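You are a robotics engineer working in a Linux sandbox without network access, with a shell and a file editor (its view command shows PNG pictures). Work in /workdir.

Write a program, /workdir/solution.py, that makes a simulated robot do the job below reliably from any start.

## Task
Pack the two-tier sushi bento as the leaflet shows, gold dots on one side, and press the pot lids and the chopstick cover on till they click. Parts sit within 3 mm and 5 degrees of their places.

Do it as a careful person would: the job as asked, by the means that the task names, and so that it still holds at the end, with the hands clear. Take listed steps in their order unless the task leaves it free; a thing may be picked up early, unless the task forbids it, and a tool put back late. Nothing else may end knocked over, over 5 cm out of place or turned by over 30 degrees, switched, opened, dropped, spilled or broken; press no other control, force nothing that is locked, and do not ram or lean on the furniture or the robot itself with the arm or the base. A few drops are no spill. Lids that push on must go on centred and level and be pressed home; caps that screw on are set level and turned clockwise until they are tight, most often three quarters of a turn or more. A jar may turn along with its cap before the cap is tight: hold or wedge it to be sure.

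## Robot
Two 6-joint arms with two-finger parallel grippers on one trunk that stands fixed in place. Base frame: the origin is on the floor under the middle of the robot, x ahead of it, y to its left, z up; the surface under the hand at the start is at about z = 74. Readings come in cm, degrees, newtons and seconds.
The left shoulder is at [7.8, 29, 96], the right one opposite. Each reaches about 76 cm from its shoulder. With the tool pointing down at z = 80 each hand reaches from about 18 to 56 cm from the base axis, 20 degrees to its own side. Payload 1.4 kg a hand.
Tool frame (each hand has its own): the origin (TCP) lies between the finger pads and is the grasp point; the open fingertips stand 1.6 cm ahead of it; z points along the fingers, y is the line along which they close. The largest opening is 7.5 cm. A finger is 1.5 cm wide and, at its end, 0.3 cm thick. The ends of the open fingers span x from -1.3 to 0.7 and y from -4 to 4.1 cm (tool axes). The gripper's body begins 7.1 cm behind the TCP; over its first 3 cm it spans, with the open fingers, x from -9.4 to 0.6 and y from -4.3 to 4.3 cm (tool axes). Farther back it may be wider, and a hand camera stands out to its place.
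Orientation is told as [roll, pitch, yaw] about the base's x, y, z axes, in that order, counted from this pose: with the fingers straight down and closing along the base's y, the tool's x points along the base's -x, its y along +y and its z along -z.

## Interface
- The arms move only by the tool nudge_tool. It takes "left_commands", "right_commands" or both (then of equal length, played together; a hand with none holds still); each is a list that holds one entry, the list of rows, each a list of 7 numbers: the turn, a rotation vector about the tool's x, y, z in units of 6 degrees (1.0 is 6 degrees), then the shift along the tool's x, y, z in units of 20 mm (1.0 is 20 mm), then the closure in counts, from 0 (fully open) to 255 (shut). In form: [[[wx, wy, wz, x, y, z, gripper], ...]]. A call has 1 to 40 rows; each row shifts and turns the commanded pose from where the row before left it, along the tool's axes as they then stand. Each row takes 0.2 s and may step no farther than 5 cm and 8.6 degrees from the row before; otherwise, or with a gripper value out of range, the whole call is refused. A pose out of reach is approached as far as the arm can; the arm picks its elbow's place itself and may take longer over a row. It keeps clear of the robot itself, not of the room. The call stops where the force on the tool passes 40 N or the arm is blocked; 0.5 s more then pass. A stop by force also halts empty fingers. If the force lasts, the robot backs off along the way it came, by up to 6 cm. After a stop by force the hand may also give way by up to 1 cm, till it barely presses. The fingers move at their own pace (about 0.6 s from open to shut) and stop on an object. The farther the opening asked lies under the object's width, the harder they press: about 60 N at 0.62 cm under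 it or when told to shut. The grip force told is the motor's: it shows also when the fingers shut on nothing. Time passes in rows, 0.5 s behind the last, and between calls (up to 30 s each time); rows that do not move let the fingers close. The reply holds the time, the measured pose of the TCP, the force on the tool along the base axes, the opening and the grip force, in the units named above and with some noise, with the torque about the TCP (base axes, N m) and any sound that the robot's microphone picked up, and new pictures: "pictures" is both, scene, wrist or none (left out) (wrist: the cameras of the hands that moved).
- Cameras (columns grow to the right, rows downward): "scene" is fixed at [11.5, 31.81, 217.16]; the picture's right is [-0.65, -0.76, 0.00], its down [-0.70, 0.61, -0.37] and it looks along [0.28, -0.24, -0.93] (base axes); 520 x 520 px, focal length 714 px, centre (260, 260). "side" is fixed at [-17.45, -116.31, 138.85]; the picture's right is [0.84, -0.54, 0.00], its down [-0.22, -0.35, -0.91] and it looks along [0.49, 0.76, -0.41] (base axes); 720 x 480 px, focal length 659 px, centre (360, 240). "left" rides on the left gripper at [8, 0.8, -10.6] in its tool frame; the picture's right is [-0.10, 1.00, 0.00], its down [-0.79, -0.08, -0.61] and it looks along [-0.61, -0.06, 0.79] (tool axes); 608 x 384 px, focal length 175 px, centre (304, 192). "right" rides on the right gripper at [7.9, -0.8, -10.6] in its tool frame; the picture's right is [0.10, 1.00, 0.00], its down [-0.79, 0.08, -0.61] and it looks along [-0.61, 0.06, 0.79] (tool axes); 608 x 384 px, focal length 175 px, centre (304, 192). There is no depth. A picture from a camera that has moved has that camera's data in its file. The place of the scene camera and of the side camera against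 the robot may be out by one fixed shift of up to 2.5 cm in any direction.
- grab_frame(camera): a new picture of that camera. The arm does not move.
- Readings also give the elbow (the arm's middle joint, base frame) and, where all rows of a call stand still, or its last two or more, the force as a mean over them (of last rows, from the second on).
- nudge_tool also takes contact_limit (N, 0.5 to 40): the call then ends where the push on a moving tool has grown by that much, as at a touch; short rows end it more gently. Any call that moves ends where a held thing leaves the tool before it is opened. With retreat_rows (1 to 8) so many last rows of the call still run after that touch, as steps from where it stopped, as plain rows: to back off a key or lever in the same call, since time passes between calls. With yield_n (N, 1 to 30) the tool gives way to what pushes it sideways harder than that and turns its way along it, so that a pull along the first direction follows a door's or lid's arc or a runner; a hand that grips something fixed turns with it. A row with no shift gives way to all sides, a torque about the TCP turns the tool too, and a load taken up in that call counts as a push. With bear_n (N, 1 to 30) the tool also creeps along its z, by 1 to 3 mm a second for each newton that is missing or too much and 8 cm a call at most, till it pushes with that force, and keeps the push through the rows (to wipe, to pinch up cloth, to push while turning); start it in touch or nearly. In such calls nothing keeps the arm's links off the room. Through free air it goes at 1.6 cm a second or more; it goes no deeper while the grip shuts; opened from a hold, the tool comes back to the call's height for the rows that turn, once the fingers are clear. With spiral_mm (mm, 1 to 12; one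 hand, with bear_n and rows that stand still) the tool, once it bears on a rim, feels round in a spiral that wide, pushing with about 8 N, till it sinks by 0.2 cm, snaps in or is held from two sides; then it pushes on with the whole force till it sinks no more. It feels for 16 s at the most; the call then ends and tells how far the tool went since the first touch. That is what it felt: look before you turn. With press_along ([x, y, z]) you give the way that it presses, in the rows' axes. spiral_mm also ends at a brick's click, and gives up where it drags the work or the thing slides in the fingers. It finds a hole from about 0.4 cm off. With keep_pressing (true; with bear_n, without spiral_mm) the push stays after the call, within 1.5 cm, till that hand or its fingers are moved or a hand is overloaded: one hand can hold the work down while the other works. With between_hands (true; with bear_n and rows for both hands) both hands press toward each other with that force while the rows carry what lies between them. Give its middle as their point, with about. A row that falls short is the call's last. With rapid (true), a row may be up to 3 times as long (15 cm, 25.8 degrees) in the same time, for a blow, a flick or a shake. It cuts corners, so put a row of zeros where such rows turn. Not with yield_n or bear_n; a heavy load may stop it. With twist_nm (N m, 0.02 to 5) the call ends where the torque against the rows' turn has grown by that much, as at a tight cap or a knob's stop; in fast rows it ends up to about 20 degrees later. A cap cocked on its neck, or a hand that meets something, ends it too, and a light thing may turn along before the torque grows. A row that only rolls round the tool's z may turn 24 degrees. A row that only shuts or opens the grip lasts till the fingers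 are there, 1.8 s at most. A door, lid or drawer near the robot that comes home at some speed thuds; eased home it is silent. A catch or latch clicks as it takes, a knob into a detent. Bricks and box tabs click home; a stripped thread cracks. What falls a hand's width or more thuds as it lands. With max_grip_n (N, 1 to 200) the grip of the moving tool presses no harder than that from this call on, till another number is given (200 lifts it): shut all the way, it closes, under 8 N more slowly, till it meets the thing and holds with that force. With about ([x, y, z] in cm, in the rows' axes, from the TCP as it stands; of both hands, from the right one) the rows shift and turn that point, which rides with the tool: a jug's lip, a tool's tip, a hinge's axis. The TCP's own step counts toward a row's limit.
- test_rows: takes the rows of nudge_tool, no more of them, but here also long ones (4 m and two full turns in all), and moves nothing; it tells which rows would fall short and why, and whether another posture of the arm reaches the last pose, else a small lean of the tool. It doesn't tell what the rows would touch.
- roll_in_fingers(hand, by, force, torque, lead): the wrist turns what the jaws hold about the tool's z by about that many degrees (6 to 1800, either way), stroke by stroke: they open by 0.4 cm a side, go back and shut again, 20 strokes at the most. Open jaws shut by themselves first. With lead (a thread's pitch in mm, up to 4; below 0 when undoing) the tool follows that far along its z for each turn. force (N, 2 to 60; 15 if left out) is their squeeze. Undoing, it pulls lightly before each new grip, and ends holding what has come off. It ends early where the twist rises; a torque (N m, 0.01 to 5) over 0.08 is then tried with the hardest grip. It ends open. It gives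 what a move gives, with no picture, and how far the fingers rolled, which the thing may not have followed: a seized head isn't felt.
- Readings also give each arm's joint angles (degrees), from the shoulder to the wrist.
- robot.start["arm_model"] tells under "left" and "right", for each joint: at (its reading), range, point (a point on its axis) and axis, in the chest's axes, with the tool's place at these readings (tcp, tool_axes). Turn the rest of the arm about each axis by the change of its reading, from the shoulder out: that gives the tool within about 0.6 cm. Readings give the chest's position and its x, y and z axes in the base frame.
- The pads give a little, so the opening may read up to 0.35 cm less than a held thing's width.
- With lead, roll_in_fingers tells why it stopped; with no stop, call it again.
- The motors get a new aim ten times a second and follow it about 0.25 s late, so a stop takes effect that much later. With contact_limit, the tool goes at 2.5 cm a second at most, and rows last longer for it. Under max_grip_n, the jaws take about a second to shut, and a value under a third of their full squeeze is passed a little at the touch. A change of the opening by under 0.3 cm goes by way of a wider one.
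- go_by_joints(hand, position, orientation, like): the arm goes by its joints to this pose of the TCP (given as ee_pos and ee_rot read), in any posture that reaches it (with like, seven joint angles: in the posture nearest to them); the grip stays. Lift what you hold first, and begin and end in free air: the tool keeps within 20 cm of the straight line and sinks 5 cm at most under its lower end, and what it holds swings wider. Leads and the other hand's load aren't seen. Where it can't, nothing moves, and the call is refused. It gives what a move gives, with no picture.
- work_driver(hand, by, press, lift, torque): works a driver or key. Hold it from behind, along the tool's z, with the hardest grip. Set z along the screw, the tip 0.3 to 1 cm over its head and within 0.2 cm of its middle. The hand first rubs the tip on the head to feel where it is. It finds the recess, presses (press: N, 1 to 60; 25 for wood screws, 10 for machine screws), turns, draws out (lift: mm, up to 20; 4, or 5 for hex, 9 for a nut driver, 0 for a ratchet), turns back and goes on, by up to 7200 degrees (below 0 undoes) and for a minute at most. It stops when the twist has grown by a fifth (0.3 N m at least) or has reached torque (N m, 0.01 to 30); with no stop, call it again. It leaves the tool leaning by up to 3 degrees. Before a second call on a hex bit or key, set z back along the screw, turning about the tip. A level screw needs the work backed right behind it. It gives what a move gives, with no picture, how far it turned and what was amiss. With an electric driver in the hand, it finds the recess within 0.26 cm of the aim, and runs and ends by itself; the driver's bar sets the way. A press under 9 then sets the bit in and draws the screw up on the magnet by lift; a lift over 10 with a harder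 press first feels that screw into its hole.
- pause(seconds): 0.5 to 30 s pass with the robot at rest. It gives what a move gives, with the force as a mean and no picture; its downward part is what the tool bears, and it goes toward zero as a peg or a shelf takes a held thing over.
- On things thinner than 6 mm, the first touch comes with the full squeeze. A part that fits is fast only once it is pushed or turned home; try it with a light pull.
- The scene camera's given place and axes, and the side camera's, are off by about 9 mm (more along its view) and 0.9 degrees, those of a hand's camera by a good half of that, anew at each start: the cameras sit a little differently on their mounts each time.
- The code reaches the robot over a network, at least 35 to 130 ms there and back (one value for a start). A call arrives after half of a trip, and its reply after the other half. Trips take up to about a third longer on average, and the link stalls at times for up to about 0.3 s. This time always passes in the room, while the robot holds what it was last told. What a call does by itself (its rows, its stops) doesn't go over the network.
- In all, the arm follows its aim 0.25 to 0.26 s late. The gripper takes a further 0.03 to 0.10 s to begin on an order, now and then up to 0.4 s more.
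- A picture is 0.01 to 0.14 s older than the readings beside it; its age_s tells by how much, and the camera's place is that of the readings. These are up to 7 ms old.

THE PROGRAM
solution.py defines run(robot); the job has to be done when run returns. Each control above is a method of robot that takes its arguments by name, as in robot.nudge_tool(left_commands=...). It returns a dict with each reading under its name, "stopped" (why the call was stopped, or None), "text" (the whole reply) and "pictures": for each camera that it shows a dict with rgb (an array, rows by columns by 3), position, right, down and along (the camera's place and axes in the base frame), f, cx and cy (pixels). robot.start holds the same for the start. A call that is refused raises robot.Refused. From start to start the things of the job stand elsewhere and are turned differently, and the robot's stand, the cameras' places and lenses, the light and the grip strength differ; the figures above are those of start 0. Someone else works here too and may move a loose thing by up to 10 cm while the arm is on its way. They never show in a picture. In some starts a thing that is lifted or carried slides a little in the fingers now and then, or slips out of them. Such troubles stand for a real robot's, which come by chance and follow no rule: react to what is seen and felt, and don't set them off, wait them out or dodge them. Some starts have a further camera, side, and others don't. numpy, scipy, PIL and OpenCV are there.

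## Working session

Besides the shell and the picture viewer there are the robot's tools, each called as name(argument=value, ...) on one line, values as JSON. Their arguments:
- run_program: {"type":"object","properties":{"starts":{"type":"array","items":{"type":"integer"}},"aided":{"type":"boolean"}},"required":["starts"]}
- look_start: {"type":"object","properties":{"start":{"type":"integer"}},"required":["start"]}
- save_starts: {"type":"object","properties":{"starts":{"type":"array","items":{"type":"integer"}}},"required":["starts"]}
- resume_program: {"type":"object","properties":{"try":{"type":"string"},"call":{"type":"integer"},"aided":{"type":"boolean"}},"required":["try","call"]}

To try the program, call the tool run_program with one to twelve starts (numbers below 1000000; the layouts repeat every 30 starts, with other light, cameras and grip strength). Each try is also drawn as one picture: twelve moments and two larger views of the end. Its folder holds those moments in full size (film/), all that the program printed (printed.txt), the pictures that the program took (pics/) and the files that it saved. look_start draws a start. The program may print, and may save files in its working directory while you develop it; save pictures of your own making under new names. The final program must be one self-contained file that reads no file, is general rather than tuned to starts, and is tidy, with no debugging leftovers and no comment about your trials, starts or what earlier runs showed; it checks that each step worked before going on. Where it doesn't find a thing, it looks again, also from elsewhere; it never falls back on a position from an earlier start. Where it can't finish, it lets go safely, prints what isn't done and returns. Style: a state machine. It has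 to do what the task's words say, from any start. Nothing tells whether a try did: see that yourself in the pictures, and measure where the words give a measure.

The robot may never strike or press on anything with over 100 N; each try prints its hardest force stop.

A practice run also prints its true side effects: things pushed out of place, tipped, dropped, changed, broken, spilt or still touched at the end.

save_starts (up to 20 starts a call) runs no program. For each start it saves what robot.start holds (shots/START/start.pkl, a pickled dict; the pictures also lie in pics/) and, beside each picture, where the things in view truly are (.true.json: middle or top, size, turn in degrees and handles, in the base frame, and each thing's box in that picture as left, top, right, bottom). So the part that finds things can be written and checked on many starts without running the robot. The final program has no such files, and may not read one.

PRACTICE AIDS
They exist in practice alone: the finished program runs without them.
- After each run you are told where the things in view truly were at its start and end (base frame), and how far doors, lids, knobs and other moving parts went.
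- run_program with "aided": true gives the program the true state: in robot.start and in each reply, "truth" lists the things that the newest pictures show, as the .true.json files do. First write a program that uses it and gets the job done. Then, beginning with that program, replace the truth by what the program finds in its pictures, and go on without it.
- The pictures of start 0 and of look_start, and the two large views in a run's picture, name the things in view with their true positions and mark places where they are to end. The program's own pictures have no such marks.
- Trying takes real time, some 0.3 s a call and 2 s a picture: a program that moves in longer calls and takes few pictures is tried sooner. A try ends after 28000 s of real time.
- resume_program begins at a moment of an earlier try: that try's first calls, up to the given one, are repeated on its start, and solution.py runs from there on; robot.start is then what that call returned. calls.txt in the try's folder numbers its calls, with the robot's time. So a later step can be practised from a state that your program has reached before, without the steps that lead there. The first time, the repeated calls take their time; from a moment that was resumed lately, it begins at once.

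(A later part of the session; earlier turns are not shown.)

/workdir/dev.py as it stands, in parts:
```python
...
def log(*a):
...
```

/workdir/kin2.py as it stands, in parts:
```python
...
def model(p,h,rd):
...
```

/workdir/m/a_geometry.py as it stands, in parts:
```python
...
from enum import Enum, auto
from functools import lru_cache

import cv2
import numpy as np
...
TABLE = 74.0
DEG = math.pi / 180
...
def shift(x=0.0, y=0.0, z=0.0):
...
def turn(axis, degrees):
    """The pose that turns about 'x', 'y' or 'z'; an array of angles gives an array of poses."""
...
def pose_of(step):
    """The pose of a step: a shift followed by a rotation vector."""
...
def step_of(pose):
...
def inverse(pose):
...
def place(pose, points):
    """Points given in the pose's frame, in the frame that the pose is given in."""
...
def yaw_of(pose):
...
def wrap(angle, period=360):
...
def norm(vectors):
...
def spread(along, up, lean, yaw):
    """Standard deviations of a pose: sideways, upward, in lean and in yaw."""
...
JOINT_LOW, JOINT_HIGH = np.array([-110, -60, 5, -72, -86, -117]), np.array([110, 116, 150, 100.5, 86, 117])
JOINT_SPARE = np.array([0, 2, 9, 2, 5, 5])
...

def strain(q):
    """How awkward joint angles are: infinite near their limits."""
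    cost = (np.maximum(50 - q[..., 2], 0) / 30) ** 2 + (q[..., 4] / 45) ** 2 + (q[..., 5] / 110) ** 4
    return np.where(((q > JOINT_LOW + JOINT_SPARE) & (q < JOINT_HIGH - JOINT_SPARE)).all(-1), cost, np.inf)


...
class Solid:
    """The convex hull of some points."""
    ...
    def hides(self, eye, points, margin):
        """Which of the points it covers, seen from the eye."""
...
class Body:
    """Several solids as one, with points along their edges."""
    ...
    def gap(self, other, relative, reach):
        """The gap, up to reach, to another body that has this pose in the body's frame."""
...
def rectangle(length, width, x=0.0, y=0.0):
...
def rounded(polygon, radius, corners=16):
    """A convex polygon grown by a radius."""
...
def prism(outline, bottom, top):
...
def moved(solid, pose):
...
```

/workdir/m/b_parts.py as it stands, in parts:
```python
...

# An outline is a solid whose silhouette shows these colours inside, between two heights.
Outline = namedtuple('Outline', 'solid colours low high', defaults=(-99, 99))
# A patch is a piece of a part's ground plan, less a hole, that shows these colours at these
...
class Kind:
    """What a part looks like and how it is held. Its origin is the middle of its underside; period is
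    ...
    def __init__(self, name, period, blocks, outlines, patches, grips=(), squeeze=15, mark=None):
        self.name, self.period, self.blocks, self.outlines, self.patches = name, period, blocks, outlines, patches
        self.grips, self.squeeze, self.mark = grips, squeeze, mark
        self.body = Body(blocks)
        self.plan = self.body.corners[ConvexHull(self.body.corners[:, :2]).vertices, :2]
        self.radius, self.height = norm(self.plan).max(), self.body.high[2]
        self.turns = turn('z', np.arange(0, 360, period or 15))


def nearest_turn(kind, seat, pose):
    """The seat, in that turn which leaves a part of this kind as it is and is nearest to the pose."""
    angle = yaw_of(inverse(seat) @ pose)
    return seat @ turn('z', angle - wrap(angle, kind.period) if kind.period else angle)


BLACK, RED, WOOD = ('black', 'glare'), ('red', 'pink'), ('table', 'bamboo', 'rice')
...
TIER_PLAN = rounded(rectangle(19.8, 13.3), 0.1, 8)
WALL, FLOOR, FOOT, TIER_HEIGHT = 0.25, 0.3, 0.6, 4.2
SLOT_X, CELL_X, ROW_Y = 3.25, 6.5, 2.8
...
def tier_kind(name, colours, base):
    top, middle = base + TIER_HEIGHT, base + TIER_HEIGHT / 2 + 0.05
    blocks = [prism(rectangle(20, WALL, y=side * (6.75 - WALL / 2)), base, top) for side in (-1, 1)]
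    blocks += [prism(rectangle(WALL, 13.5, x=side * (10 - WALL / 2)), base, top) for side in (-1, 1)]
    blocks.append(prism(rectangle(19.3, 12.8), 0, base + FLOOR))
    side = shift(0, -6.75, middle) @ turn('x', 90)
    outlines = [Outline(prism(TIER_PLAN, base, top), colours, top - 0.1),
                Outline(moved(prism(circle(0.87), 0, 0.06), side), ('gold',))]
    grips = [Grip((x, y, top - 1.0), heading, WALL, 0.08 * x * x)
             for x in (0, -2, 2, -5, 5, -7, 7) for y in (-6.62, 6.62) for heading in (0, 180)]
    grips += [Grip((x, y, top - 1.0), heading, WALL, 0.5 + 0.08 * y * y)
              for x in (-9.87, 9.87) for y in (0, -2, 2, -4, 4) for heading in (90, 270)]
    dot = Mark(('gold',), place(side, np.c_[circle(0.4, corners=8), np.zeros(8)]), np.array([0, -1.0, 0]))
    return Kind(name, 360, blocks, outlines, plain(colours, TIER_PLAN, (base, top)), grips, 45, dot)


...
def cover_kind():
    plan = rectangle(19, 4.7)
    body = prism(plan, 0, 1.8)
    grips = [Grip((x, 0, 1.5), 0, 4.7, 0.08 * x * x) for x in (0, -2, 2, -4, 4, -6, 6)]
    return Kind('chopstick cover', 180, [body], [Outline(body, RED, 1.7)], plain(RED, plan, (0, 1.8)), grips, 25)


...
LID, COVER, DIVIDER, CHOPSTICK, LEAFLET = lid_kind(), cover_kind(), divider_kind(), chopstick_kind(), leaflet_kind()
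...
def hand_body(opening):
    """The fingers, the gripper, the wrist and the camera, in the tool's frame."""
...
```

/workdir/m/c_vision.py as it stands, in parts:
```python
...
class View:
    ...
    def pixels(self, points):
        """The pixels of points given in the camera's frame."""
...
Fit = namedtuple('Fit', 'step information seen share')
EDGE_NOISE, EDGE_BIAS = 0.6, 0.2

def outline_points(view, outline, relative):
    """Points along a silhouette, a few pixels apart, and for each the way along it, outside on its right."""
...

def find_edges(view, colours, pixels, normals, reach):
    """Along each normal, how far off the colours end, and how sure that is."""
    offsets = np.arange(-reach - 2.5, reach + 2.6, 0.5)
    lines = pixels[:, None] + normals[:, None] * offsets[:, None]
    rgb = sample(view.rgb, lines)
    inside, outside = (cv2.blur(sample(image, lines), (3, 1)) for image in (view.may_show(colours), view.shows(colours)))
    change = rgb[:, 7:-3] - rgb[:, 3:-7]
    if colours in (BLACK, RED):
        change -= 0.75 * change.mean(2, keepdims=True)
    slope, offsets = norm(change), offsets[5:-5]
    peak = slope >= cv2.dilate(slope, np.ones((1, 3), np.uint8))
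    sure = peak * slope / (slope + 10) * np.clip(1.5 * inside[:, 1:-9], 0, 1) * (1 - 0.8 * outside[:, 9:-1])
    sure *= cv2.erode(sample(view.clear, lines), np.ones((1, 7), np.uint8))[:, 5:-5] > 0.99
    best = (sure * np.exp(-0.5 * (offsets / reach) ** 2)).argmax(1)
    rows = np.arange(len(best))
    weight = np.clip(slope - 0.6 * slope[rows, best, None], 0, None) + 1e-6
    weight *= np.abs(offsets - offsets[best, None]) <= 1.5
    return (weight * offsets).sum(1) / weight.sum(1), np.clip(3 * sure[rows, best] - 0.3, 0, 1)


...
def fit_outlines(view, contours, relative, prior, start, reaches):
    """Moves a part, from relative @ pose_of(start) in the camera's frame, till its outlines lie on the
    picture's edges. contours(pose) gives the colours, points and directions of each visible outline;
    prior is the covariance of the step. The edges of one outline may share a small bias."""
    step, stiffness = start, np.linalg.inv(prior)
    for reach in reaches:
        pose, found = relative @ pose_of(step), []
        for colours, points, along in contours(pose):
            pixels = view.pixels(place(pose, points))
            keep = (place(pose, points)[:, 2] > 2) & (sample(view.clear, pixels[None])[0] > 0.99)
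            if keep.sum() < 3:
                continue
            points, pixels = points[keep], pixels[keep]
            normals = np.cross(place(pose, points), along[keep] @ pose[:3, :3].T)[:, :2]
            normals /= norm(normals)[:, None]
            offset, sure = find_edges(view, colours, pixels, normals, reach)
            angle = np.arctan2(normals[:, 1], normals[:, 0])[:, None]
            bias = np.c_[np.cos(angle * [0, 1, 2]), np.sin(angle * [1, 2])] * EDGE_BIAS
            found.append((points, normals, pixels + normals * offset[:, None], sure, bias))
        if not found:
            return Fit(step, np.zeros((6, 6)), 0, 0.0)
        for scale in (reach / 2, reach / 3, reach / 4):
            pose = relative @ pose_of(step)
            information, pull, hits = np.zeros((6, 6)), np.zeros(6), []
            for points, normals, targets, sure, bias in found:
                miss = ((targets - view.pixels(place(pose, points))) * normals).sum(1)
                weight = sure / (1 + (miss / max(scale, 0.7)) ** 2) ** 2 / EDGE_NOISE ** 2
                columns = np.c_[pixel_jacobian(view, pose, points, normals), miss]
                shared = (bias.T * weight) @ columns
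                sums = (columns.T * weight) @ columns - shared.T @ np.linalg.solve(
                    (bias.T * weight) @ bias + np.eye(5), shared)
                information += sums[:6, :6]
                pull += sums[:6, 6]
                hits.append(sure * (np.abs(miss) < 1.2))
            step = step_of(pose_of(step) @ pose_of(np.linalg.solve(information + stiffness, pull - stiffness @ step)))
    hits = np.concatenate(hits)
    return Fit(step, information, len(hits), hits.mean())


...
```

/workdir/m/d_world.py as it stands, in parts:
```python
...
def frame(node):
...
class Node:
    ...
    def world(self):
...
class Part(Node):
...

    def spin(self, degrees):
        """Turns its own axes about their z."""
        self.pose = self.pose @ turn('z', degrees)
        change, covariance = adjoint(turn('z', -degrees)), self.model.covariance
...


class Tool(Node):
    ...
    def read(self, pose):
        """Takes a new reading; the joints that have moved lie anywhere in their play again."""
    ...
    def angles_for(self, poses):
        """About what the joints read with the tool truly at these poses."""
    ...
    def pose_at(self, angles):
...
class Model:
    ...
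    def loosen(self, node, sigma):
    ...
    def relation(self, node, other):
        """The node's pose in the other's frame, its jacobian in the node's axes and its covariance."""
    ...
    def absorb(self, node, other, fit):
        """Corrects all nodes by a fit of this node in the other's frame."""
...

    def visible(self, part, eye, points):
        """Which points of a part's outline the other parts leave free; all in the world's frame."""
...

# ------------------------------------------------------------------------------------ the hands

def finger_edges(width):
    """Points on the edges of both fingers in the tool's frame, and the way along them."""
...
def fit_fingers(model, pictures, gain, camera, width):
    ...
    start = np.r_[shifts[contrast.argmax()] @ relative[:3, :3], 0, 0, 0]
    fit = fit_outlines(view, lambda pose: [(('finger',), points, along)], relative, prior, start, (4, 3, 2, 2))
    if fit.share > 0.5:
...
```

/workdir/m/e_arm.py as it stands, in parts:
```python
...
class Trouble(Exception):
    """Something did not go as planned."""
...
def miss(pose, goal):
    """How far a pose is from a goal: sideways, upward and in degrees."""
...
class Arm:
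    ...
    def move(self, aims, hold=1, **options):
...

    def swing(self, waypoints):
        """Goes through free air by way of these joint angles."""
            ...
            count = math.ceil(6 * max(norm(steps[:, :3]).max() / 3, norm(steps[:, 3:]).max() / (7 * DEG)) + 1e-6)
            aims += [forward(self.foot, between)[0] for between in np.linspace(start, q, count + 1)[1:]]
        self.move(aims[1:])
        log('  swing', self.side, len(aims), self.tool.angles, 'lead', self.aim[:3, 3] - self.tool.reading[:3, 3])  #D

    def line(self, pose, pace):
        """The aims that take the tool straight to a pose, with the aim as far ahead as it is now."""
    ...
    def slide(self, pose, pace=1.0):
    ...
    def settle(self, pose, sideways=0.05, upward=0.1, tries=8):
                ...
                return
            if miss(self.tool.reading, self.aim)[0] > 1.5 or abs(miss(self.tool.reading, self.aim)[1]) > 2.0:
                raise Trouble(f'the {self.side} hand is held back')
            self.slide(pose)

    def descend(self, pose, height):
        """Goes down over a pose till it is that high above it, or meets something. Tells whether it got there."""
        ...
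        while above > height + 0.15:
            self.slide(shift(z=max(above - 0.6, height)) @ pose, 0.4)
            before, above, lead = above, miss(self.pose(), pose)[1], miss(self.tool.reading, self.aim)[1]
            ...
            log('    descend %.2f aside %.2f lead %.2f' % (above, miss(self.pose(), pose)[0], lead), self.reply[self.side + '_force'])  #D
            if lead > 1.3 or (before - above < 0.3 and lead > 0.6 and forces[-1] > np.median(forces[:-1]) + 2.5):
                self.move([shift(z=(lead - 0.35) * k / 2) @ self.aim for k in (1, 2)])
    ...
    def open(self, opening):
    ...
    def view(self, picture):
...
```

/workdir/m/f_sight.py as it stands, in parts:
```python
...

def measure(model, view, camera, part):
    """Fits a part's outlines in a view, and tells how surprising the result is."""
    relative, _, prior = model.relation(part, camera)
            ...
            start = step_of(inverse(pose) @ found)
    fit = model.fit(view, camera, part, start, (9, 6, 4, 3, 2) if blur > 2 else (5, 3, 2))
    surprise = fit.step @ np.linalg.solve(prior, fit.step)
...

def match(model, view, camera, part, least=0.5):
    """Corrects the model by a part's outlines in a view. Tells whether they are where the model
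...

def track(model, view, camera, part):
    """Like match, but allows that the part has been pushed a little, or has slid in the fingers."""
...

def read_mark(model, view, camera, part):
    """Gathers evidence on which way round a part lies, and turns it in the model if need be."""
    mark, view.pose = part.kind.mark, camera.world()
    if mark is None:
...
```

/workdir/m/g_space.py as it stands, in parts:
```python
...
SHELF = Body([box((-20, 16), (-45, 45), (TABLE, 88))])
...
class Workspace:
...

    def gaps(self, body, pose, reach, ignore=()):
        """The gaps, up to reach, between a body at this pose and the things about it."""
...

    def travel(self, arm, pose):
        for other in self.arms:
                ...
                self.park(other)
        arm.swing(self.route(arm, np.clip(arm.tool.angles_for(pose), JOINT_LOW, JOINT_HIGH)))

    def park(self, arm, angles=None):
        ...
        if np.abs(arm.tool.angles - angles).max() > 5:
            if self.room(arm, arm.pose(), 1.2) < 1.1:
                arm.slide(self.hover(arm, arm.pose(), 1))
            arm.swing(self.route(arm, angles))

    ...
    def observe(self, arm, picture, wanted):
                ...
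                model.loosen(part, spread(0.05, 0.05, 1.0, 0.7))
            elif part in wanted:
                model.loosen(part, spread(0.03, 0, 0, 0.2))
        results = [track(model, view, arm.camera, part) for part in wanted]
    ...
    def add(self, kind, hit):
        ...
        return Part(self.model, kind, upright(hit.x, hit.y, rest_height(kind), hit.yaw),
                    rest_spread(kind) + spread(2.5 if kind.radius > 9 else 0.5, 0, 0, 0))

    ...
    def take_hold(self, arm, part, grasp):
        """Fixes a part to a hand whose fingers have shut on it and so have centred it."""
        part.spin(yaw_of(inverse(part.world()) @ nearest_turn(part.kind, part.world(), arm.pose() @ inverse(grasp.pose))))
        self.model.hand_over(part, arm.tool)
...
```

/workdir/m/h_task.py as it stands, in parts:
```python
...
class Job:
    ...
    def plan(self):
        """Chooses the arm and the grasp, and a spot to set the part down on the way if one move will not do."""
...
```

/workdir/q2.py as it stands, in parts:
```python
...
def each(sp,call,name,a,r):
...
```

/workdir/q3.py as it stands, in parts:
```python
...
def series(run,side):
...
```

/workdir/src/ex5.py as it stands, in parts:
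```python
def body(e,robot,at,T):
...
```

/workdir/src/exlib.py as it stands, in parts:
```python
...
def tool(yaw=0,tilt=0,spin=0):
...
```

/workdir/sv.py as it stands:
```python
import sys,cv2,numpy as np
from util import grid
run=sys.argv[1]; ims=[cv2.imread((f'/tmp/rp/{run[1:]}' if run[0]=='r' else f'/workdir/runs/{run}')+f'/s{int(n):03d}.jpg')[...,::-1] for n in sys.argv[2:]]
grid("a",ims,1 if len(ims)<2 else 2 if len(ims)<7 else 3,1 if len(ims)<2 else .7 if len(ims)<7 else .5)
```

View /workdir/v/a.png

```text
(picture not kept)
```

```bash
cd /workdir && cat > q4.py <<'E'
from q3 import *
from scipy.optimize import minimize_scalar
for run in sys.argv[1:]:
    S=series(run,'right'); A,Q=S[:,2:8],S[:,8:14]; dA=np.diff(A,axis=0); dQ=np.diff(Q,axis=0)
    ok=(np.abs(S[1:,16])<2.5)&(np.abs(S[:-1,16])<2.5)&(S[1:,1]<6)&(np.abs(dA).max(1)<3)
    res=[]
    for j in range(6):
        def err(f):
            e=0; out=[]
            for a in dA[:,j]:
                e2=np.clip(e+a,-f,f); out.append(a-(e2-e)); e=e2
            return np.sqrt(np.mean((np.array(out)-dQ[:,j])[ok]**2))
        fs=np.arange(0,.8,.02); es=[err(f) for f in fs]; k=np.argmin(es); res.append('%.2f: %.3f/%.3f'%(fs[k],es[k],es[0]))
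    print(run,ok.sum(),res)
S=series('015_start19','right'); 
for r0,r in zip(S,S[1:]):
    if 655<r[0]<668: print(int(r[0]),int(r[1]),'dA',r[2:8]-r0[2:8],'dQ',r[8:14]-r0[8:14],r[14:])
E
export OMP_NUM_THREADS=1; python3 q4.py 015_start3 015_start10 015_start19
```

```text
015_start3 322 ['0.04: 0.064/0.068', '0.26: 0.169/0.211', '0.18: 0.284/0.308', '0.22: 0.288/0.302', '0.18: 0.105/0.122', '0.16: 0.089/0.116']
015_start10 330 ['0.04: 0.078/0.082', '0.58: 0.207/0.284', '0.22: 0.275/0.295', '0.60: 0.342/0.358', '0.16: 0.105/0.121', '0.12: 0.094/0.105']
015_start19 430 ['0.04: 0.093/0.095', '0.24: 0.183/0.240', '0.14: 0.259/0.275', '0.14: 0.276/0.292', '0.10: 0.127/0.144', '0.12: 0.110/0.127']
656 1 dA [0. 0. 0. 0. 0. 0.] dQ [-0.04 -0.02  0.03 -0.    0.    0.04] [ 0.3 -0.2 -0.6]
657 2 dA [-0.74  0.62 -0.77  0.74  0.22  0.75] dQ [-0.32  1.08 -0.51  0.48  0.04  0.77] [0.3 0.5 0.5]
658 2 dA [-0.48 -0.45 -0.25  0.24  0.21 -0.09] dQ [-0.56  0.   -0.2   0.06  0.18  0.05] [ 0.7  0.4 -1.3]
659 3 dA [ 0.05  0.62  0.88 -1.84  0.03 -0.15] dQ [ 0.04  0.41  0.07 -1.09 -0.01  0.03] [-0.9 -0.5  0.8]
660 3 dA [ 0.01  0.54  1.01 -1.29  0.03 -0.18] dQ [ 0.02  0.34  1.26 -1.6  -0.   -0.02] [-0.3  0.3 -0.1]
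661 2 dA [-0.    0.52 -0.01 -0.27  0.03 -0.18] dQ [-0.29  0.58  0.15 -0.2   0.4   0.  ] [-0.4 -0.1  0.9]
662 2 dA [ 0.28 -0.06 -0.16 -0.07 -0.36 -0.19] dQ [ 0.04  0.03 -0.06 -0.08 -0.03 -0.25] [-0.1 -0.9 -0.8]
663 2 dA [ 0.24 -0.09 -0.1   0.01 -0.33  0.05] dQ [ 0.37  0.09 -0.24  0.11 -0.43 -0.26] [-0.2 -0.5  0.1]
664 1 dA [-0.  0. -0.  0.  0.  0.] dQ [0. 0. 0. 0. 0. 0.] [-0.4  0.1 -1.1]
665 3 dA [ 0.1   0.83  0.69 -1.72 -0.26 -0.1 ] dQ [ 0.09  0.46  0.45 -1.66 -0.36 -0.11] [1.3 0.  0.4]
666 3 dA [-0.01  0.9   0.57 -0.93  0.11 -0.02] dQ [ 0.11  0.18  0.13 -0.38 -0.24 -0.3 ] [-0.8  0.1  5.8]
667 3 dA [-0.13  0.91  0.53 -0.84  0.35  0.25] dQ [-0.16  0.08  0.27 -0.34  0.03  0.36] [-2.6 -1.   8.3]
```

```bash
cd /workdir && cat > q5.py <<'E'
import re,glob,numpy as np,sys
D={}
for f in glob.glob('runs/%s_*/log.txt'%sys.argv[1]):
    k=0; last=None; pre=None
    for l in open(f):
        m=re.match(r' *(\d+) +descend (\S+) aside (\S+) lead (\S+) \[.*, (\S+)\]',l)
        if m:
            c=int(m[1]); k=k+1 if last==c-1 else 1; last=c
            if abs(float(m[5]))<2: D.setdefault(min(k,4),[]).append(float(m[3]))
for k in sorted(D): print(k,len(D[k]),np.percentile(D[k],[25,50,75,90,98]).round(2))
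E
python3 q5.py 015; grep -c settle runs/015_start19/log.txt; awk '$1>=656 && $1<=664' runs/015_start19/log.txt | grep settle;  awk '$1>=250 && $1<=271' runs/015_start19/log.txt | grep -E "settle|descend|align|seated"
```

```text
1 136 [0.07 0.11 0.18 0.24 0.3 ]
2 100 [0.06 0.09 0.12 0.16 0.22]
3 85 [0.05 0.08 0.12 0.16 0.29]
4 129 [0.05 0.08 0.13 0.18 0.23]
276
 656     settle [-0.28  0.11  0.02  0.54  0.18 -0.05]
 657     settle [-0.12  0.15  0.29 -0.48  0.25 -0.52]
 658     settle [ 0.06  0.05  0.22 -0.32  0.05 -0.06]
 661     settle [ 0.05  0.15  0.09 -0.29 -0.34  0.12]
 662     settle [ 0.03  0.1   0.09 -0.18 -0.31  0.3 ]
 663     settle [-0.04  0.01  0.03 -0.14  0.11  0.17]
 254   align 0.50: 0.26 2.30 0.1 [True, True]
 254     settle [-0.12 -0.23  0.01  0.04 -0.1  -0.  ]
 255     settle [ 0.08  0.1   0.25 -0.32 -0.02  0.14]
 256     settle [ 0.1   0.14  0.24 -0.43 -0.03  0.16]
 257     settle [ 0.02  0.08  0.17 -0.35 -0.02 -0.02]
 258     descend 2.02 aside 0.30 lead 0.06 [-0.5, 0.2, -0.7]
 259     descend 1.30 aside 0.06 lead -0.05 [1.2, 0.0, 0.3]
 260     descend 0.67 aside 0.16 lead -0.09 [0.2, 0.4, -1.2]
 261     descend 0.49 aside 0.19 lead -0.11 [-0.4, -0.8, -0.9]
 261     settle [ 0.1   0.17  0.   -0.32  0.13  0.16]
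 262     settle [ 0.08  0.05  0.02 -0.23  0.14  0.16]
 263     settle [-0.01 -0.11  0.04  0.09 -0.12  0.17]
 264     settle [-0.09 -0.1   0.05  0.16 -0.12 -0.21]
 265     settle [ 0.04  0.04  0.09 -0.03 -0.05 -0.1 ]
 266   align 0.50: 0.13 0.43 0.6 [True, True]
 267     descend 0.14 aside 0.04 lead 0.01 [0.2, -0.4, 0.3]
 268     descend -0.04 aside 0.06 lead 0.44 [-0.7, -0.4, 3.9]
 269     descend -0.11 aside 0.10 lead 0.96 [-1.3, 0.1, 7.6]
 271   seated? [0. 0.] [-0.2  -0.11  0.05 -0.39 -0.9   0.  ]
```

```bash
cd /workdir && cat > ed.py <<'E'
def sub(f,*pairs):
    p='/workdir/m/'+f if '/' not in f else f; s=open(p).read()
    for a,b in zip(pairs[::2],pairs[1::2]):
        assert s.count(a)==1,(f,s.count(a),a[:80]); s=s.replace(a,b)
    open(p,'w').write(s)
def between(f,a,b,new):
    p='/workdir/m/'+f; s=open(p).read(); assert s.count(a)==1,(f,a); i=s.index(a); j=s.index(b,i+1) if b else len(s); open(p,'w').write(s[:i]+new+s[j:])
E
cat > e1.py <<'E'
from ed import *
sub('b_parts.py',
"""# An outline is a solid whose silhouette shows these colours inside, between two heights.
Outline = namedtuple('Outline', 'solid colours low high', defaults=(-99, 99))""",
"""# An outline is a solid whose silhouette shows these colours inside, between two heights; a picture's
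# edges may lie off it by about so many pixels.
Outline = namedtuple('Outline', 'solid colours low high bias', defaults=(-99, 99, 0.2))""",
"WALL, FLOOR, FOOT, TIER_HEIGHT = 0.25, 0.3,","WALL, FLOOR, FOOT, TIER_HEIGHT = 0.25, 0.4,",
"        self.body = Body(blocks)\n","        self.body = Body(blocks)\n        self.hull = Body([Solid(self.body.corners)])\n",
"        self.turns = turn","        self.large = self.radius > 9 and np.ptp(self.plan[:, 1]) > 3\n        self.turns = turn",
"colours, top - 0.1),\n","colours, top - 0.1),\n                Outline(prism(rounded(rectangle(19.5, 13.0), 0.15, 8), base, top), colours, high=base + 0.1, bias=1.0),\n",
"    return Kind('chopstick cover', 180, [body], [Outline(body, RED, 1.7)], plain","    outlines = [Outline(body, RED, 1.7), Outline(body, RED, high=0.1, bias=0.7)]\n    return Kind('chopstick cover', 180, [body], outlines, plain")
sub('c_vision.py',"EDGE_NOISE, EDGE_BIAS = 0.6, 0.2","EDGE_NOISE = 0.6",
"gives the colours, points and directions of each visible outline;","gives each visible outline with its points and directions;",
"for colours, points, along in contours(pose):","for outline, points, along in contours(pose):",
"find_edges(view, colours, pixels, normals, reach)\n            angle","find_edges(view, outline.colours, pixels, normals, reach)\n            angle",
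"* EDGE_BIAS","* outline.bias",
"(np.abs(miss) < 1.2))","(np.abs(miss) < 1 + bias[0, 0]))")
sub('d_world.py',"[(('finger',), points, along)]","[(Outline(None, ('finger',)), points, along)]",
"""    def spin(self, degrees):""",'''    def base(self):
        """The lowest part of the stack that it belongs to."""
        return self.parent.base() if isinstance(self.parent, Part) else self

    def family(self):
        """The part with all that rides on it."""
        return [self] + [each for part in self.model.parts if part.parent is self for each in part.family()]

    def spin(self, degrees):''')
between('d_world.py',"    def visible(self","\n\n# ------------------------------------------------------------------------------------ the hands",'''    def visible(self, part, eye, points, poses=None):
        """Which points of a part's outline can be told from the eye: no part is in front of them,
        and no large one of the same colours behind. poses holds parts that are taken to lie elsewhere."""
        free = np.ones(len(points), bool)
        middle, rays = points.mean(0), (points - eye) / norm(points - eye)[:, None]
        size, sight = norm(points - middle).max(), (middle - eye) / norm(middle - eye)
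        for other in self.parts:
            pose = poses[other] if poses and other in poses else other.world()
            if other is part or norm(np.cross(pose[:3, 3] - eye, sight)) > size + other.kind.radius + other.kind.height:
                continue
            alike = (part.kind.large and other.kind.large and other.parent is None and other.family() == [other]
                     and other.kind.patches[0].colours == part.kind.patches[0].colours)
            local = place(inverse(pose), np.vstack([eye, points + rays * (30 if alike else -0.4)]))
            for block in other.kind.blocks:
                free &= ~block.hides(local[0], local[1:], 0.12)
        return free

    def fit(self, view, camera, part, members, start, reaches):
        """Fits the outlines of some parts that move as one with this part."""
        relative, _, prior = self.relation(part, camera)
        view.pose = camera.world()
        inner = {each: inverse(part.world()) @ each.world() for each in members + part.family()}

        def contours(pose):
            poses = {each: view.pose @ pose @ inner[each] for each in inner}
            for member in members:
                for outline in member.kind.outlines:
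                    points, along = outline_points(view, outline, pose @ inner[member])
                    if len(points) > 2:
                        free = self.visible(member, view.pose[:3, 3], place(poses[member], points), poses)
                        if free.any():
                            yield outline, place(inner[member], points[free]), along[free] @ inner[member][:3, :3].T

        return fit_outlines(view, contours, relative, prior, start, reaches)

    def lay_flat(self, part, host, seat):
        """Takes it as known that a part rests level at the height of this seat."""
        step = step_of(inverse(part.world()) @ nearest_turn(ROUND, frame(host) @ seat, part.world()))
        information = np.diag([0, 0, 0.03 ** -2, (0.5 * DEG) ** -2, (0.5 * DEG) ** -2, 0])
        prior = self.relation(part, host)[2]
        step = np.linalg.solve(np.linalg.inv(prior) + information, information @ step)
        self.absorb(part, host, Fit(step, information, 0, 0))
''')
sub('d_world.py',"nearest_turn(ROUND, frame(host) @ seat, part.world())","nearest_turn(0, frame(host) @ seat, part.world())")
between('b_parts.py',"def nearest_turn","\n\nBLACK, RED",'''def nearest_turn(period, seat, pose):
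    """The seat, turned by whole periods to be as near as may be to the pose."""
    angle = yaw_of(inverse(seat) @ pose)
    return seat @ turn('z', angle - wrap(angle, period) if period else angle)
''')
sub('g_space.py',"nearest_turn(part.kind, ","nearest_turn(part.kind.period, ")
sub('f_sight.py',"def measure(model, view, camera, part):\n    \"\"\"Fits a part's outlines in a view, and tells","def measure(model, view, camera, part, members=None):\n    \"\"\"Fits the outlines of a part, or of some that move with it, and tells",
"model.fit(view, camera, part, start,","model.fit(view, camera, part, members or [part], start,",
"least=0.5):","least=0.5, members=None):","measure(model, view, camera, part)\n    if fit.seen","measure(model, view, camera, part, members)\n    if fit.seen")
between('f_sight.py',"def track(","\n\ndef read_mark",'''def follow(model, view, camera, part):
    """Finds a part again that has been pushed, with all that rides on it, or has slid in the fingers."""
    held, members = isinstance(part.parent, Tool), part.family()
    top = max(members, key=lambda each: (each.kind.large, each.world()[2, 3])) if part.kind.large else part
    for size in (0.4, 1.5) if held else (0.4, 1.5, 4.0):
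        covariance = model.covariance.copy()
        lean = min(10 * size, 15) if held or not part.kind.large else 2 if part.parent else 0
        model.loosen(part, spread(size, size if held else 0.3 if lean else 0, lean, 25 * size / part.kind.radius))
        if match(model, view, camera, top, 0.6, members):
            return True
        model.covariance = covariance
    return False


def track(model, view, camera, part):
    """Like match, but allows that the part, or the stack that it belongs to, has moved."""
    result = match(model, view, camera, part)
    if result is False and part.base() is not part and follow(model, view, camera, part.base()):
        result = match(model, view, camera, part)
    return follow(model, view, camera, part) if result is False else result
''')
between('g_space.py',"    def gaps(","    def travel(",'''    def gaps(self, body, pose, reach, ignore=(), hollows=True):
        """The gaps, up to reach, between a body at this pose and the things about it, with or
        without their hollows, and its height over the table."""
        corners = place(pose, body.corners)
        low, high = corners.min(0) - reach, corners.max(0) + reach
        gaps = [SHELF.gap(body, pose, reach)]
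        for part in self.model.parts:
            at, margin = part.world(), 1.5 if part.kind is LEAFLET else 0.0
            near = (np.maximum(low - at[:3, 3], at[:3, 3] - high) < part.kind.radius + part.kind.height).all()
            if near and part not in ignore and not isinstance(part.parent, Tool):
                other = part.kind.body if hollows else part.kind.hull
                gaps.append(other.gap(body, inverse(at) @ pose, reach + margin) - margin)
        return np.array(gaps), low[2] + reach - TABLE

    def room(self, arm, pose, reach):
        """How much room, up to reach, the hand and what it holds have with the tool at this pose.
        The height over the table counts half, as unknown things may lie there."""
        bodies = [(hand_body(round(max(arm.width, arm.opening), 1)), pose)]
        if arm.held:
            bodies.append((arm.held.kind.hull, pose @ arm.held.pose))
        gaps = [self.gaps(body, at, reach, hollows=False) for body, at in bodies]
        return min(min(between.min(), (above - 0.6) / 2) for between, above in gaps)

    def hover(self, arm, pose, least=3.0):
        """The lowest pose above this one that has room all round."""
        for height in np.arange(least, 14, 0.5):
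            if self.room(arm, shift(z=height) @ pose, 1.4) >= 1.3:
                break
        return shift(z=height) @ pose

    def lift(self, arm):
        """Takes the hand straight up till it has room."""
        if self.room(arm, arm.pose(), 1.2) < 1.1:
            arm.slide(self.hover(arm, arm.pose(), 0.5), 0.7)

    def route(self, arm, end):
        """Joint angles by way of which the arm gets through free air to these. The farther it is
        from the start and from the end, the more room it keeps."""
        start = arm.tool.angles
        ends = [arm.tool.pose_at(q) for q in (start, end)]
        rooms = [self.room(arm, pose, 3.0) - 0.3 for pose in ends]

        def free(q, growth):
            pose = arm.tool.pose_at(q)
            needs = [room + growth * (miss(pose, near)[0] + miss(pose, near)[2] / 8) for room, near in zip(rooms, ends)]
            return self.room(arm, pose, 2.6) >= min(2.5, *needs)

        for growth, pull, rise in product((0.3, 0.0), (0, 15, 30), (0, 2, 4, 7, 10, 14, 18)):
            height = min(pose[2, 3] for pose in ends) + rise
            above = [within_range(arm.tool.angles_for(shift(z=max(height - pose[2, 3], 0)) @ pose)) for pose in ends]
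            middle = within_range((above[0] + above[1]) / 2 + pull * np.array([0, -1, 1.2, -0.2, 0, 0]))
            way = [start, above[0], middle, above[1], end]
            between = (q for a, b in zip(way, way[1:]) for q in np.linspace(a, b, 2 + int(np.abs(b - a).max() / 2))[1:])
            if all(free(q, growth) for q in between):
                log('  route', growth, pull, rise)  #D
                return way[1:]
        raise Trouble(f'no free way for the {arm.side} arm')

''')
sub('g_space.py',"        arm.swing(self.route(arm, np.clip(arm.tool.angles_for(pose), JOINT_LOW, JOINT_HIGH)))","        self.lift(arm)\n        arm.swing(self.route(arm, within_range(arm.tool.angles_for(pose))))",
"            if self.room(arm, arm.pose(), 1.2) < 1.1:\n                arm.slide(self.hover(arm, arm.pose(), 1))\n            arm.swing","            self.lift(arm)\n            arm.swing",
"""            elif part in wanted:
                model.loosen(part, spread(0.03, 0, 0, 0.2))""","""            elif part in wanted or part in [each.base() for each in wanted]:
                model.loosen(part, spread(0.03, 0, 0, 0.2))""",
"spread(2.5 if kind.radius > 9 else 0.5","spread(2.5 if kind.large else 0.5")
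sub('a_geometry.py',"from functools import lru_cache\n","from functools import lru_cache\nfrom itertools import product\n",
"def strain(q):",'''def within_range(q):
    return np.clip(q, JOINT_LOW + JOINT_SPARE / 2, JOINT_HIGH - JOINT_SPARE / 2)


def strain(q):''')
sub('e_arm.py',"for between in np.linspace(start, q, count + 1)[1:]]\n        self.move(aims[1:])\n",
"for between in [*np.linspace(start, q, count + 1)[1:], q]]\n        self.move(aims[1:], 0)\n",
"self.aim[:3, 3] - self.tool.reading[:3, 3])  #D\n","self.aim[:3, 3] - self.tool.reading[:3, 3])  #D\n        self.make_sure_free()\n",
"""            if miss(self.tool.reading, self.aim)[0] > 1.5 or abs(miss(self.tool.reading, self.aim)[1]) > 2.0:
                raise Trouble(f'the {self.side} hand is held back')
""","            self.make_sure_free()\n",
"    def swing(self",'''    def make_sure_free(self):
        aside, above, _ = miss(self.tool.reading, self.aim)
        if aside > 1.5 or abs(above) > 2.0:
            self.move([self.aim @ pose_of(step_of(inverse(self.aim) @ self.tool.reading) * k / 4) for k in (1, 2, 3, 4)])
            raise Trouble(f'the {self.side} hand is held back')

    def swing(self''',
"def descend(self, pose, height):","def descend(self, pose, height, stride=0.6):",
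"max(above - 0.6, height)","max(above - stride, height)","before - above < 0.3 and","before - above < stride / 2 and")
E
python3 e1.py && python3 build.py && export OMP_NUM_THREADS=1 && python3 rp.py 015_start19 700 && grep -E "snap 14[4-9]|snap 15" -A2 /tmp/rp/015_start19/log.txt | cut -c1-130 | head -40; grep -c False /tmp/rp/015_start19/log.txt runs/015_start19/log.txt
```

```text
1854 lines
  37   snap 15 ['black tier'] [True]
  37     TRUTH black tier [-0.94 -0.26 -0.01] yaw 179.2 lean 0.1/0
  37     match black tier 132 0.43 chi 4 blur 2.6 [-0.29 -0.13  0.47 -0.36  0.42 -0.14]
--
 664   snap 144 ['peanut pot', 'red tier'] [True, True]
 664     TRUTH peanut pot [-0.04 -0.11 -0.02] yaw 0.0 lean 0.2/0 rel [-0.04  0.05 -0.  ]
 664     TRUTH red tier [ 0.   -0.16 -0.02] yaw -0.3 lean 0.1/0
--
 669   snap 145 ['peanut pot', 'red tier'] [True, True]
 669     TRUTH peanut pot [-0.02 -0.2  -0.05] yaw 0.0 lean 0.5/2 rel [ 0.08 -0.03 -0.04]
 669     TRUTH red tier [-0.1  -0.17 -0.02] yaw -0.3 lean 0.1/0
--
 671   snap 146 ['peanut pot', 'red tier'] [True, True]
 671     TRUTH peanut pot [-0.   -0.13  0.05] yaw 0.0 lean 1.7/1 rel [-0.01  0.04  0.07]
 671     TRUTH red tier [ 0.01 -0.17 -0.02] yaw -0.2 lean 0.1/0
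--
 676   snap 147 ['peanut pot', 'red tier'] [True, True]
 676     TRUTH peanut pot [-0.01 -0.11  0.05] yaw 0.0 lean 0.4/2 rel [-0.01  0.06  0.07]
 676     TRUTH red tier [ 0.01 -0.17 -0.02] yaw -0.2 lean 0.1/0
--
 682   snap 148 ['peanut pot', 'red tier'] [True, True]
 682     TRUTH peanut pot [-0.05 -0.15  0.  ] yaw 0.0 lean 0.5/2 rel [-0.05  0.03  0.02]
 682     TRUTH red tier [-0.   -0.18 -0.02] yaw -0.3 lean 0.1/0
--
 686   snap 149 ['peanut pot', 'red tier'] [True, True]
 686     TRUTH peanut pot [-0.05 -0.16  0.  ] yaw -0.0 lean 0.2/2 rel [-0.05  0.03  0.02]
 686     TRUTH red tier [-0.   -0.18 -0.02] yaw -0.3 lean 0.1/0
--
 692   snap 150 ['peanut pot', 'red tier'] [True, True]
 692     TRUTH peanut pot [-0.02 -0.1  -0.01] yaw -0.0 lean 0.8/1 rel [ 0.03 -0.01  0.  ]
 692     TRUTH red tier [-0.05 -0.09 -0.02] yaw -0.0 lean 0.1/0
--
 694   snap 151 ['peanut pot', 'red tier'] [True, True]
 694     TRUTH peanut pot [ 0.   -0.11 -0.  ] yaw 0.0 lean 0.9/2 rel [ 0.03 -0.06  0.01]
 694     TRUTH red tier [-0.03 -0.04 -0.01] yaw -0.1 lean 0.1/0
--
 699   snap 152 ['peanut pot', 'red tier'] [True, True]
 699     TRUTH peanut pot [-0.07 -0.15 -0.02] yaw -0.0 lean 0.2/2 rel [-0.04 -0.11 -0.01]
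 699     TRUTH red tier [-0.04 -0.04 -0.01] yaw 0.1 lean 0.1/0
/tmp/rp/015_start19/log.txt:40
runs/015_start19/log.txt:9
```

```bash
cd /workdir && grep False /tmp/rp/015_start19/log.txt | awk '{$1="";$2="";$3="";print}' | sort | uniq -c; grep -E "scores" /tmp/rp/015_start19/log.txt; grep "match black" /tmp/rp/015_start19/log.txt | awk '{print $1,$5,$6,$8}' | tr '\n' ';' | cut -c1-2500
```

```text
      8    ['avocado maki', 'black tier'] [True, False]
      3    ['black tier'] [False]
      8    ['cabbage maki', 'black tier'] [True, False]
      1    ['carrot maki', 'black tier'] [None, False]
      7    ['carrot maki', 'black tier'] [True, False]
      1    ['chilli pot', 'red tier'] [False, True]
      1    ['divider', 'black tier'] [False, False]
      6    ['divider', 'black tier'] [True, False]
      5    ['red tier', 'black tier'] [True, False]
  20 scores right [('black tier', np.float64(0.71)), ('lid', np.float64(0.34))]
  37 scores left [('black tier', np.float64(0.58))]
20 167 0.89 3;20 143 0.85 4;20 135 0.70 23;20 127 0.87 3;20 161 0.87 2;20 139 0.87 4;20 117 0.83 3;20 153 0.87 2;20 167 0.89 3;20 143 0.79 1;20 115 0.67 1;20 127 0.87 1;20 160 0.86 1;20 138 0.84 2;20 118 0.81 0;20 153 0.82 0;20 118 0.53 0;37 122 0.72 7;37 147 0.40 1;37 166 0.57 2;37 145 0.66 1;37 136 0.71 2;37 160 0.70 2;37 120 0.80 1;37 139 0.45 0;37 122 0.72 7;37 129 0.40 3;37 129 0.39 2;37 128 0.41 1;37 129 0.41 0;37 145 0.55 10;37 147 0.43 8;37 147 0.43 7;37 145 0.41 8;37 146 0.39 9;37 139 0.43 3;37 140 0.50 3;37 142 0.63 5;37 138 0.32 17;37 139 0.46 26;37 140 0.67 18;37 106 0.82 19;37 132 0.43 4;37 134 0.43 3;37 135 0.46 1;37 134 0.46 0;40 132 0.86 2;42 107 0.38 1;42 106 0.38 0;42 96 0.67 2;81 176 0.53 33;81 178 0.51 17;81 179 0.53 3;81 180 0.53 2;89 171 0.52 42;89 175 0.52 19;89 176 0.52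 3;89 176 0.51 1;98 158 0.55 37;98 160 0.56 16;98 161 0.57 3;98 162 0.56 1;102 162 0.56 41;102 244 0.59 18;102 243 0.60 3;102 244 0.58 2;128 185 0.57 39;128 266 0.59 15;128 267 0.59 2;128 267 0.59 1;138 187 0.52 35;138 280 0.58 22;138 281 0.58 8;138 279 0.59 10;147 147 0.52 3;151 160 0.42 6;151 302 0.45 5;151 337 0.49 5;151 340 0.42 3;182 90 0.15 2;182 203 0.45 7;182 203 0.45 3;182 203 0.46 3;186 94 0.18 1;186 235 0.39 8;186 235 0.41 6;186 235 0.41 5;190 91 0.15 1;190 225 0.43 0;190 224 0.44 0;190 225 0.44 0;194 97 0.26 1;194 251 0.59 1;194 251 0.59 1;194 251 0.59 1;214 92 0.50 10;214 153 0.42 11;214 151 0.40 5;214 144 0.42 1;225 78 0.41 5;225 155 0.33 7;225 157 0.33 5;225 154 0.33 1;230 58 0.48 5;230 127 0.41 8;230 130 0.41 3;230 133 0.42 1;234 117 0.03 1;234 328 0.34 4;234 328 0.34 4;234 328 0.34 3;237 40 0.05 0;239 35 0.46 1;241 34 0.27 4;247 23 0.02 0;251 30 0.13 0;254 79 0.04 0;254 253 0.54 2;254 383 0.23 13;254 347 0.06 13;266 75 0.01 0;266 253 0.49 0;266 253 0.48 0;266 253 0.48 0;271 74 0.02 1;271 245 0.44 1;271 244 0.26 0;271 244 0.39 0;275 95 0.16 1;275 332 0.49 17;275 478 0.19 13;275 430 0.05 12;301 127 0.26 1;301 388 0.49 2;301 388 0.51 1;301 388 0.51 1;311 143 0.39 43;311 351 0.48 2;311 352 0.48 2;311 350 0.48 1;317 142 0.60 74;317 339 0.43 1;317 339 0.43 1;317 339 0.43 1;321 151 0.17 1;321 506 0.51 0;321 506 0.51 0;321 506 0.51 0;324 20 0.01 0;349 74 0.04 0;349 409 0.32 2;349 408 0.33 1;349 340 0.09 10;360 75 0.35 13;360 469 0.37 1;360 468 0.37 1;360 469 0.37 0;365 73 0.07 1;365 471 0.50 0;365 470 0.50 0;365 470 0.50 0;369 85 0.12 2;369 385 0.44 1;369 385 0.44 1;369 414 0.07 14;416 0 0.00 0;434 108 0.02 0;434 276 0.40 0;434 276 0.40 0;434 276 0.41 0;439 1
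```

```bash
cd /workdir && grep -E "^ +(20|37|81|89) +snap" /tmp/rp/015_start19/log.txt | tr '\n' ';'; grep -E "^ +(20|37|42|81) +TRUTH black" /tmp/rp/015_start19/log.txt | head -20; python3 sv.py r015_start19 3 10 11 15
```

```text
  20   snap 1 ['black tier'] [True];  20   snap 2 ['black tier'] [True];  20   snap 3 ['black tier'] [True];  20   snap 4 ['black tier'] [True];  20   snap 5 ['black tier'] [True];  20   snap 6 ['black tier'] [True];  20   snap 7 ['black tier'] [True];  20   snap 8 ['black tier'] [True];  37   snap 9 ['black tier'] [True];  37   snap 10 ['black tier'] [False];  37   snap 11 ['black tier'] [True];  37   snap 12 ['black tier'] [False];  37   snap 13 ['black tier'] [True];  37   snap 14 ['black tier'] [True];  37   snap 15 ['black tier'] [True];  37   snap 16 ['black tier'] [False];  81   snap 24 ['divider', 'black tier'] [True, False];  89   snap 25 ['divider', 'black tier'] [True, False];  20     TRUTH black tier [ 0.    0.36 -0.  ] yaw 177.6 lean 0.0/0
  20     TRUTH black tier [ 0.03  0.27 -0.  ] yaw 179.4 lean 0.0/0
  20     TRUTH black tier [-0.09  0.36 -0.  ] yaw 179.6 lean 0.0/0
  20     TRUTH black tier [-0.15  0.29 -0.  ] yaw 179.5 lean 0.0/0
  20     TRUTH black tier [-0.07  0.26 -0.  ] yaw -180.0 lean 0.0/0
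  20     TRUTH black tier [-0.05  0.21 -0.  ] yaw -179.9 lean 0.0/0
  20     TRUTH black tier [-0.06  0.22 -0.  ] yaw -179.8 lean 0.0/0
  20     TRUTH black tier [-0.06  0.21 -0.  ] yaw -179.8 lean 0.0/0
  37     TRUTH black tier [ 1.32 -3.68 -0.  ] yaw -179.0 lean 0.0/0
  37     TRUTH black tier [ 1.32 -3.68 -0.  ] yaw -179.0 lean 0.0/0
  37     TRUTH black tier [ 1.41 -2.97 -0.  ] yaw -179.1 lean 0.0/0
  37     TRUTH black tier [ 1.41 -2.97 -0.  ] yaw -179.1 lean 0.0/0
  37     TRUTH black tier [ 0.36 -2.1  -0.  ] yaw 179.1 lean 0.0/0
  37     TRUTH black tier [-0.88 -0.1  -0.01] yaw 178.3 lean 0.1/0
  37     TRUTH black tier [-0.94 -0.26 -0.01] yaw 179.2 lean 0.1/0
  37     TRUTH black tier [-0.94 -0.26 -0.01] yaw 179.2 lean 0.1/0
  42     TRUTH black tier [ 2.16  0.16 -0.01] yaw -179.4 lean 0.1/0
  81     TRUTH black tier [ 2.19  0.15 -0.01] yaw -179.5 lean 0.1/0
```

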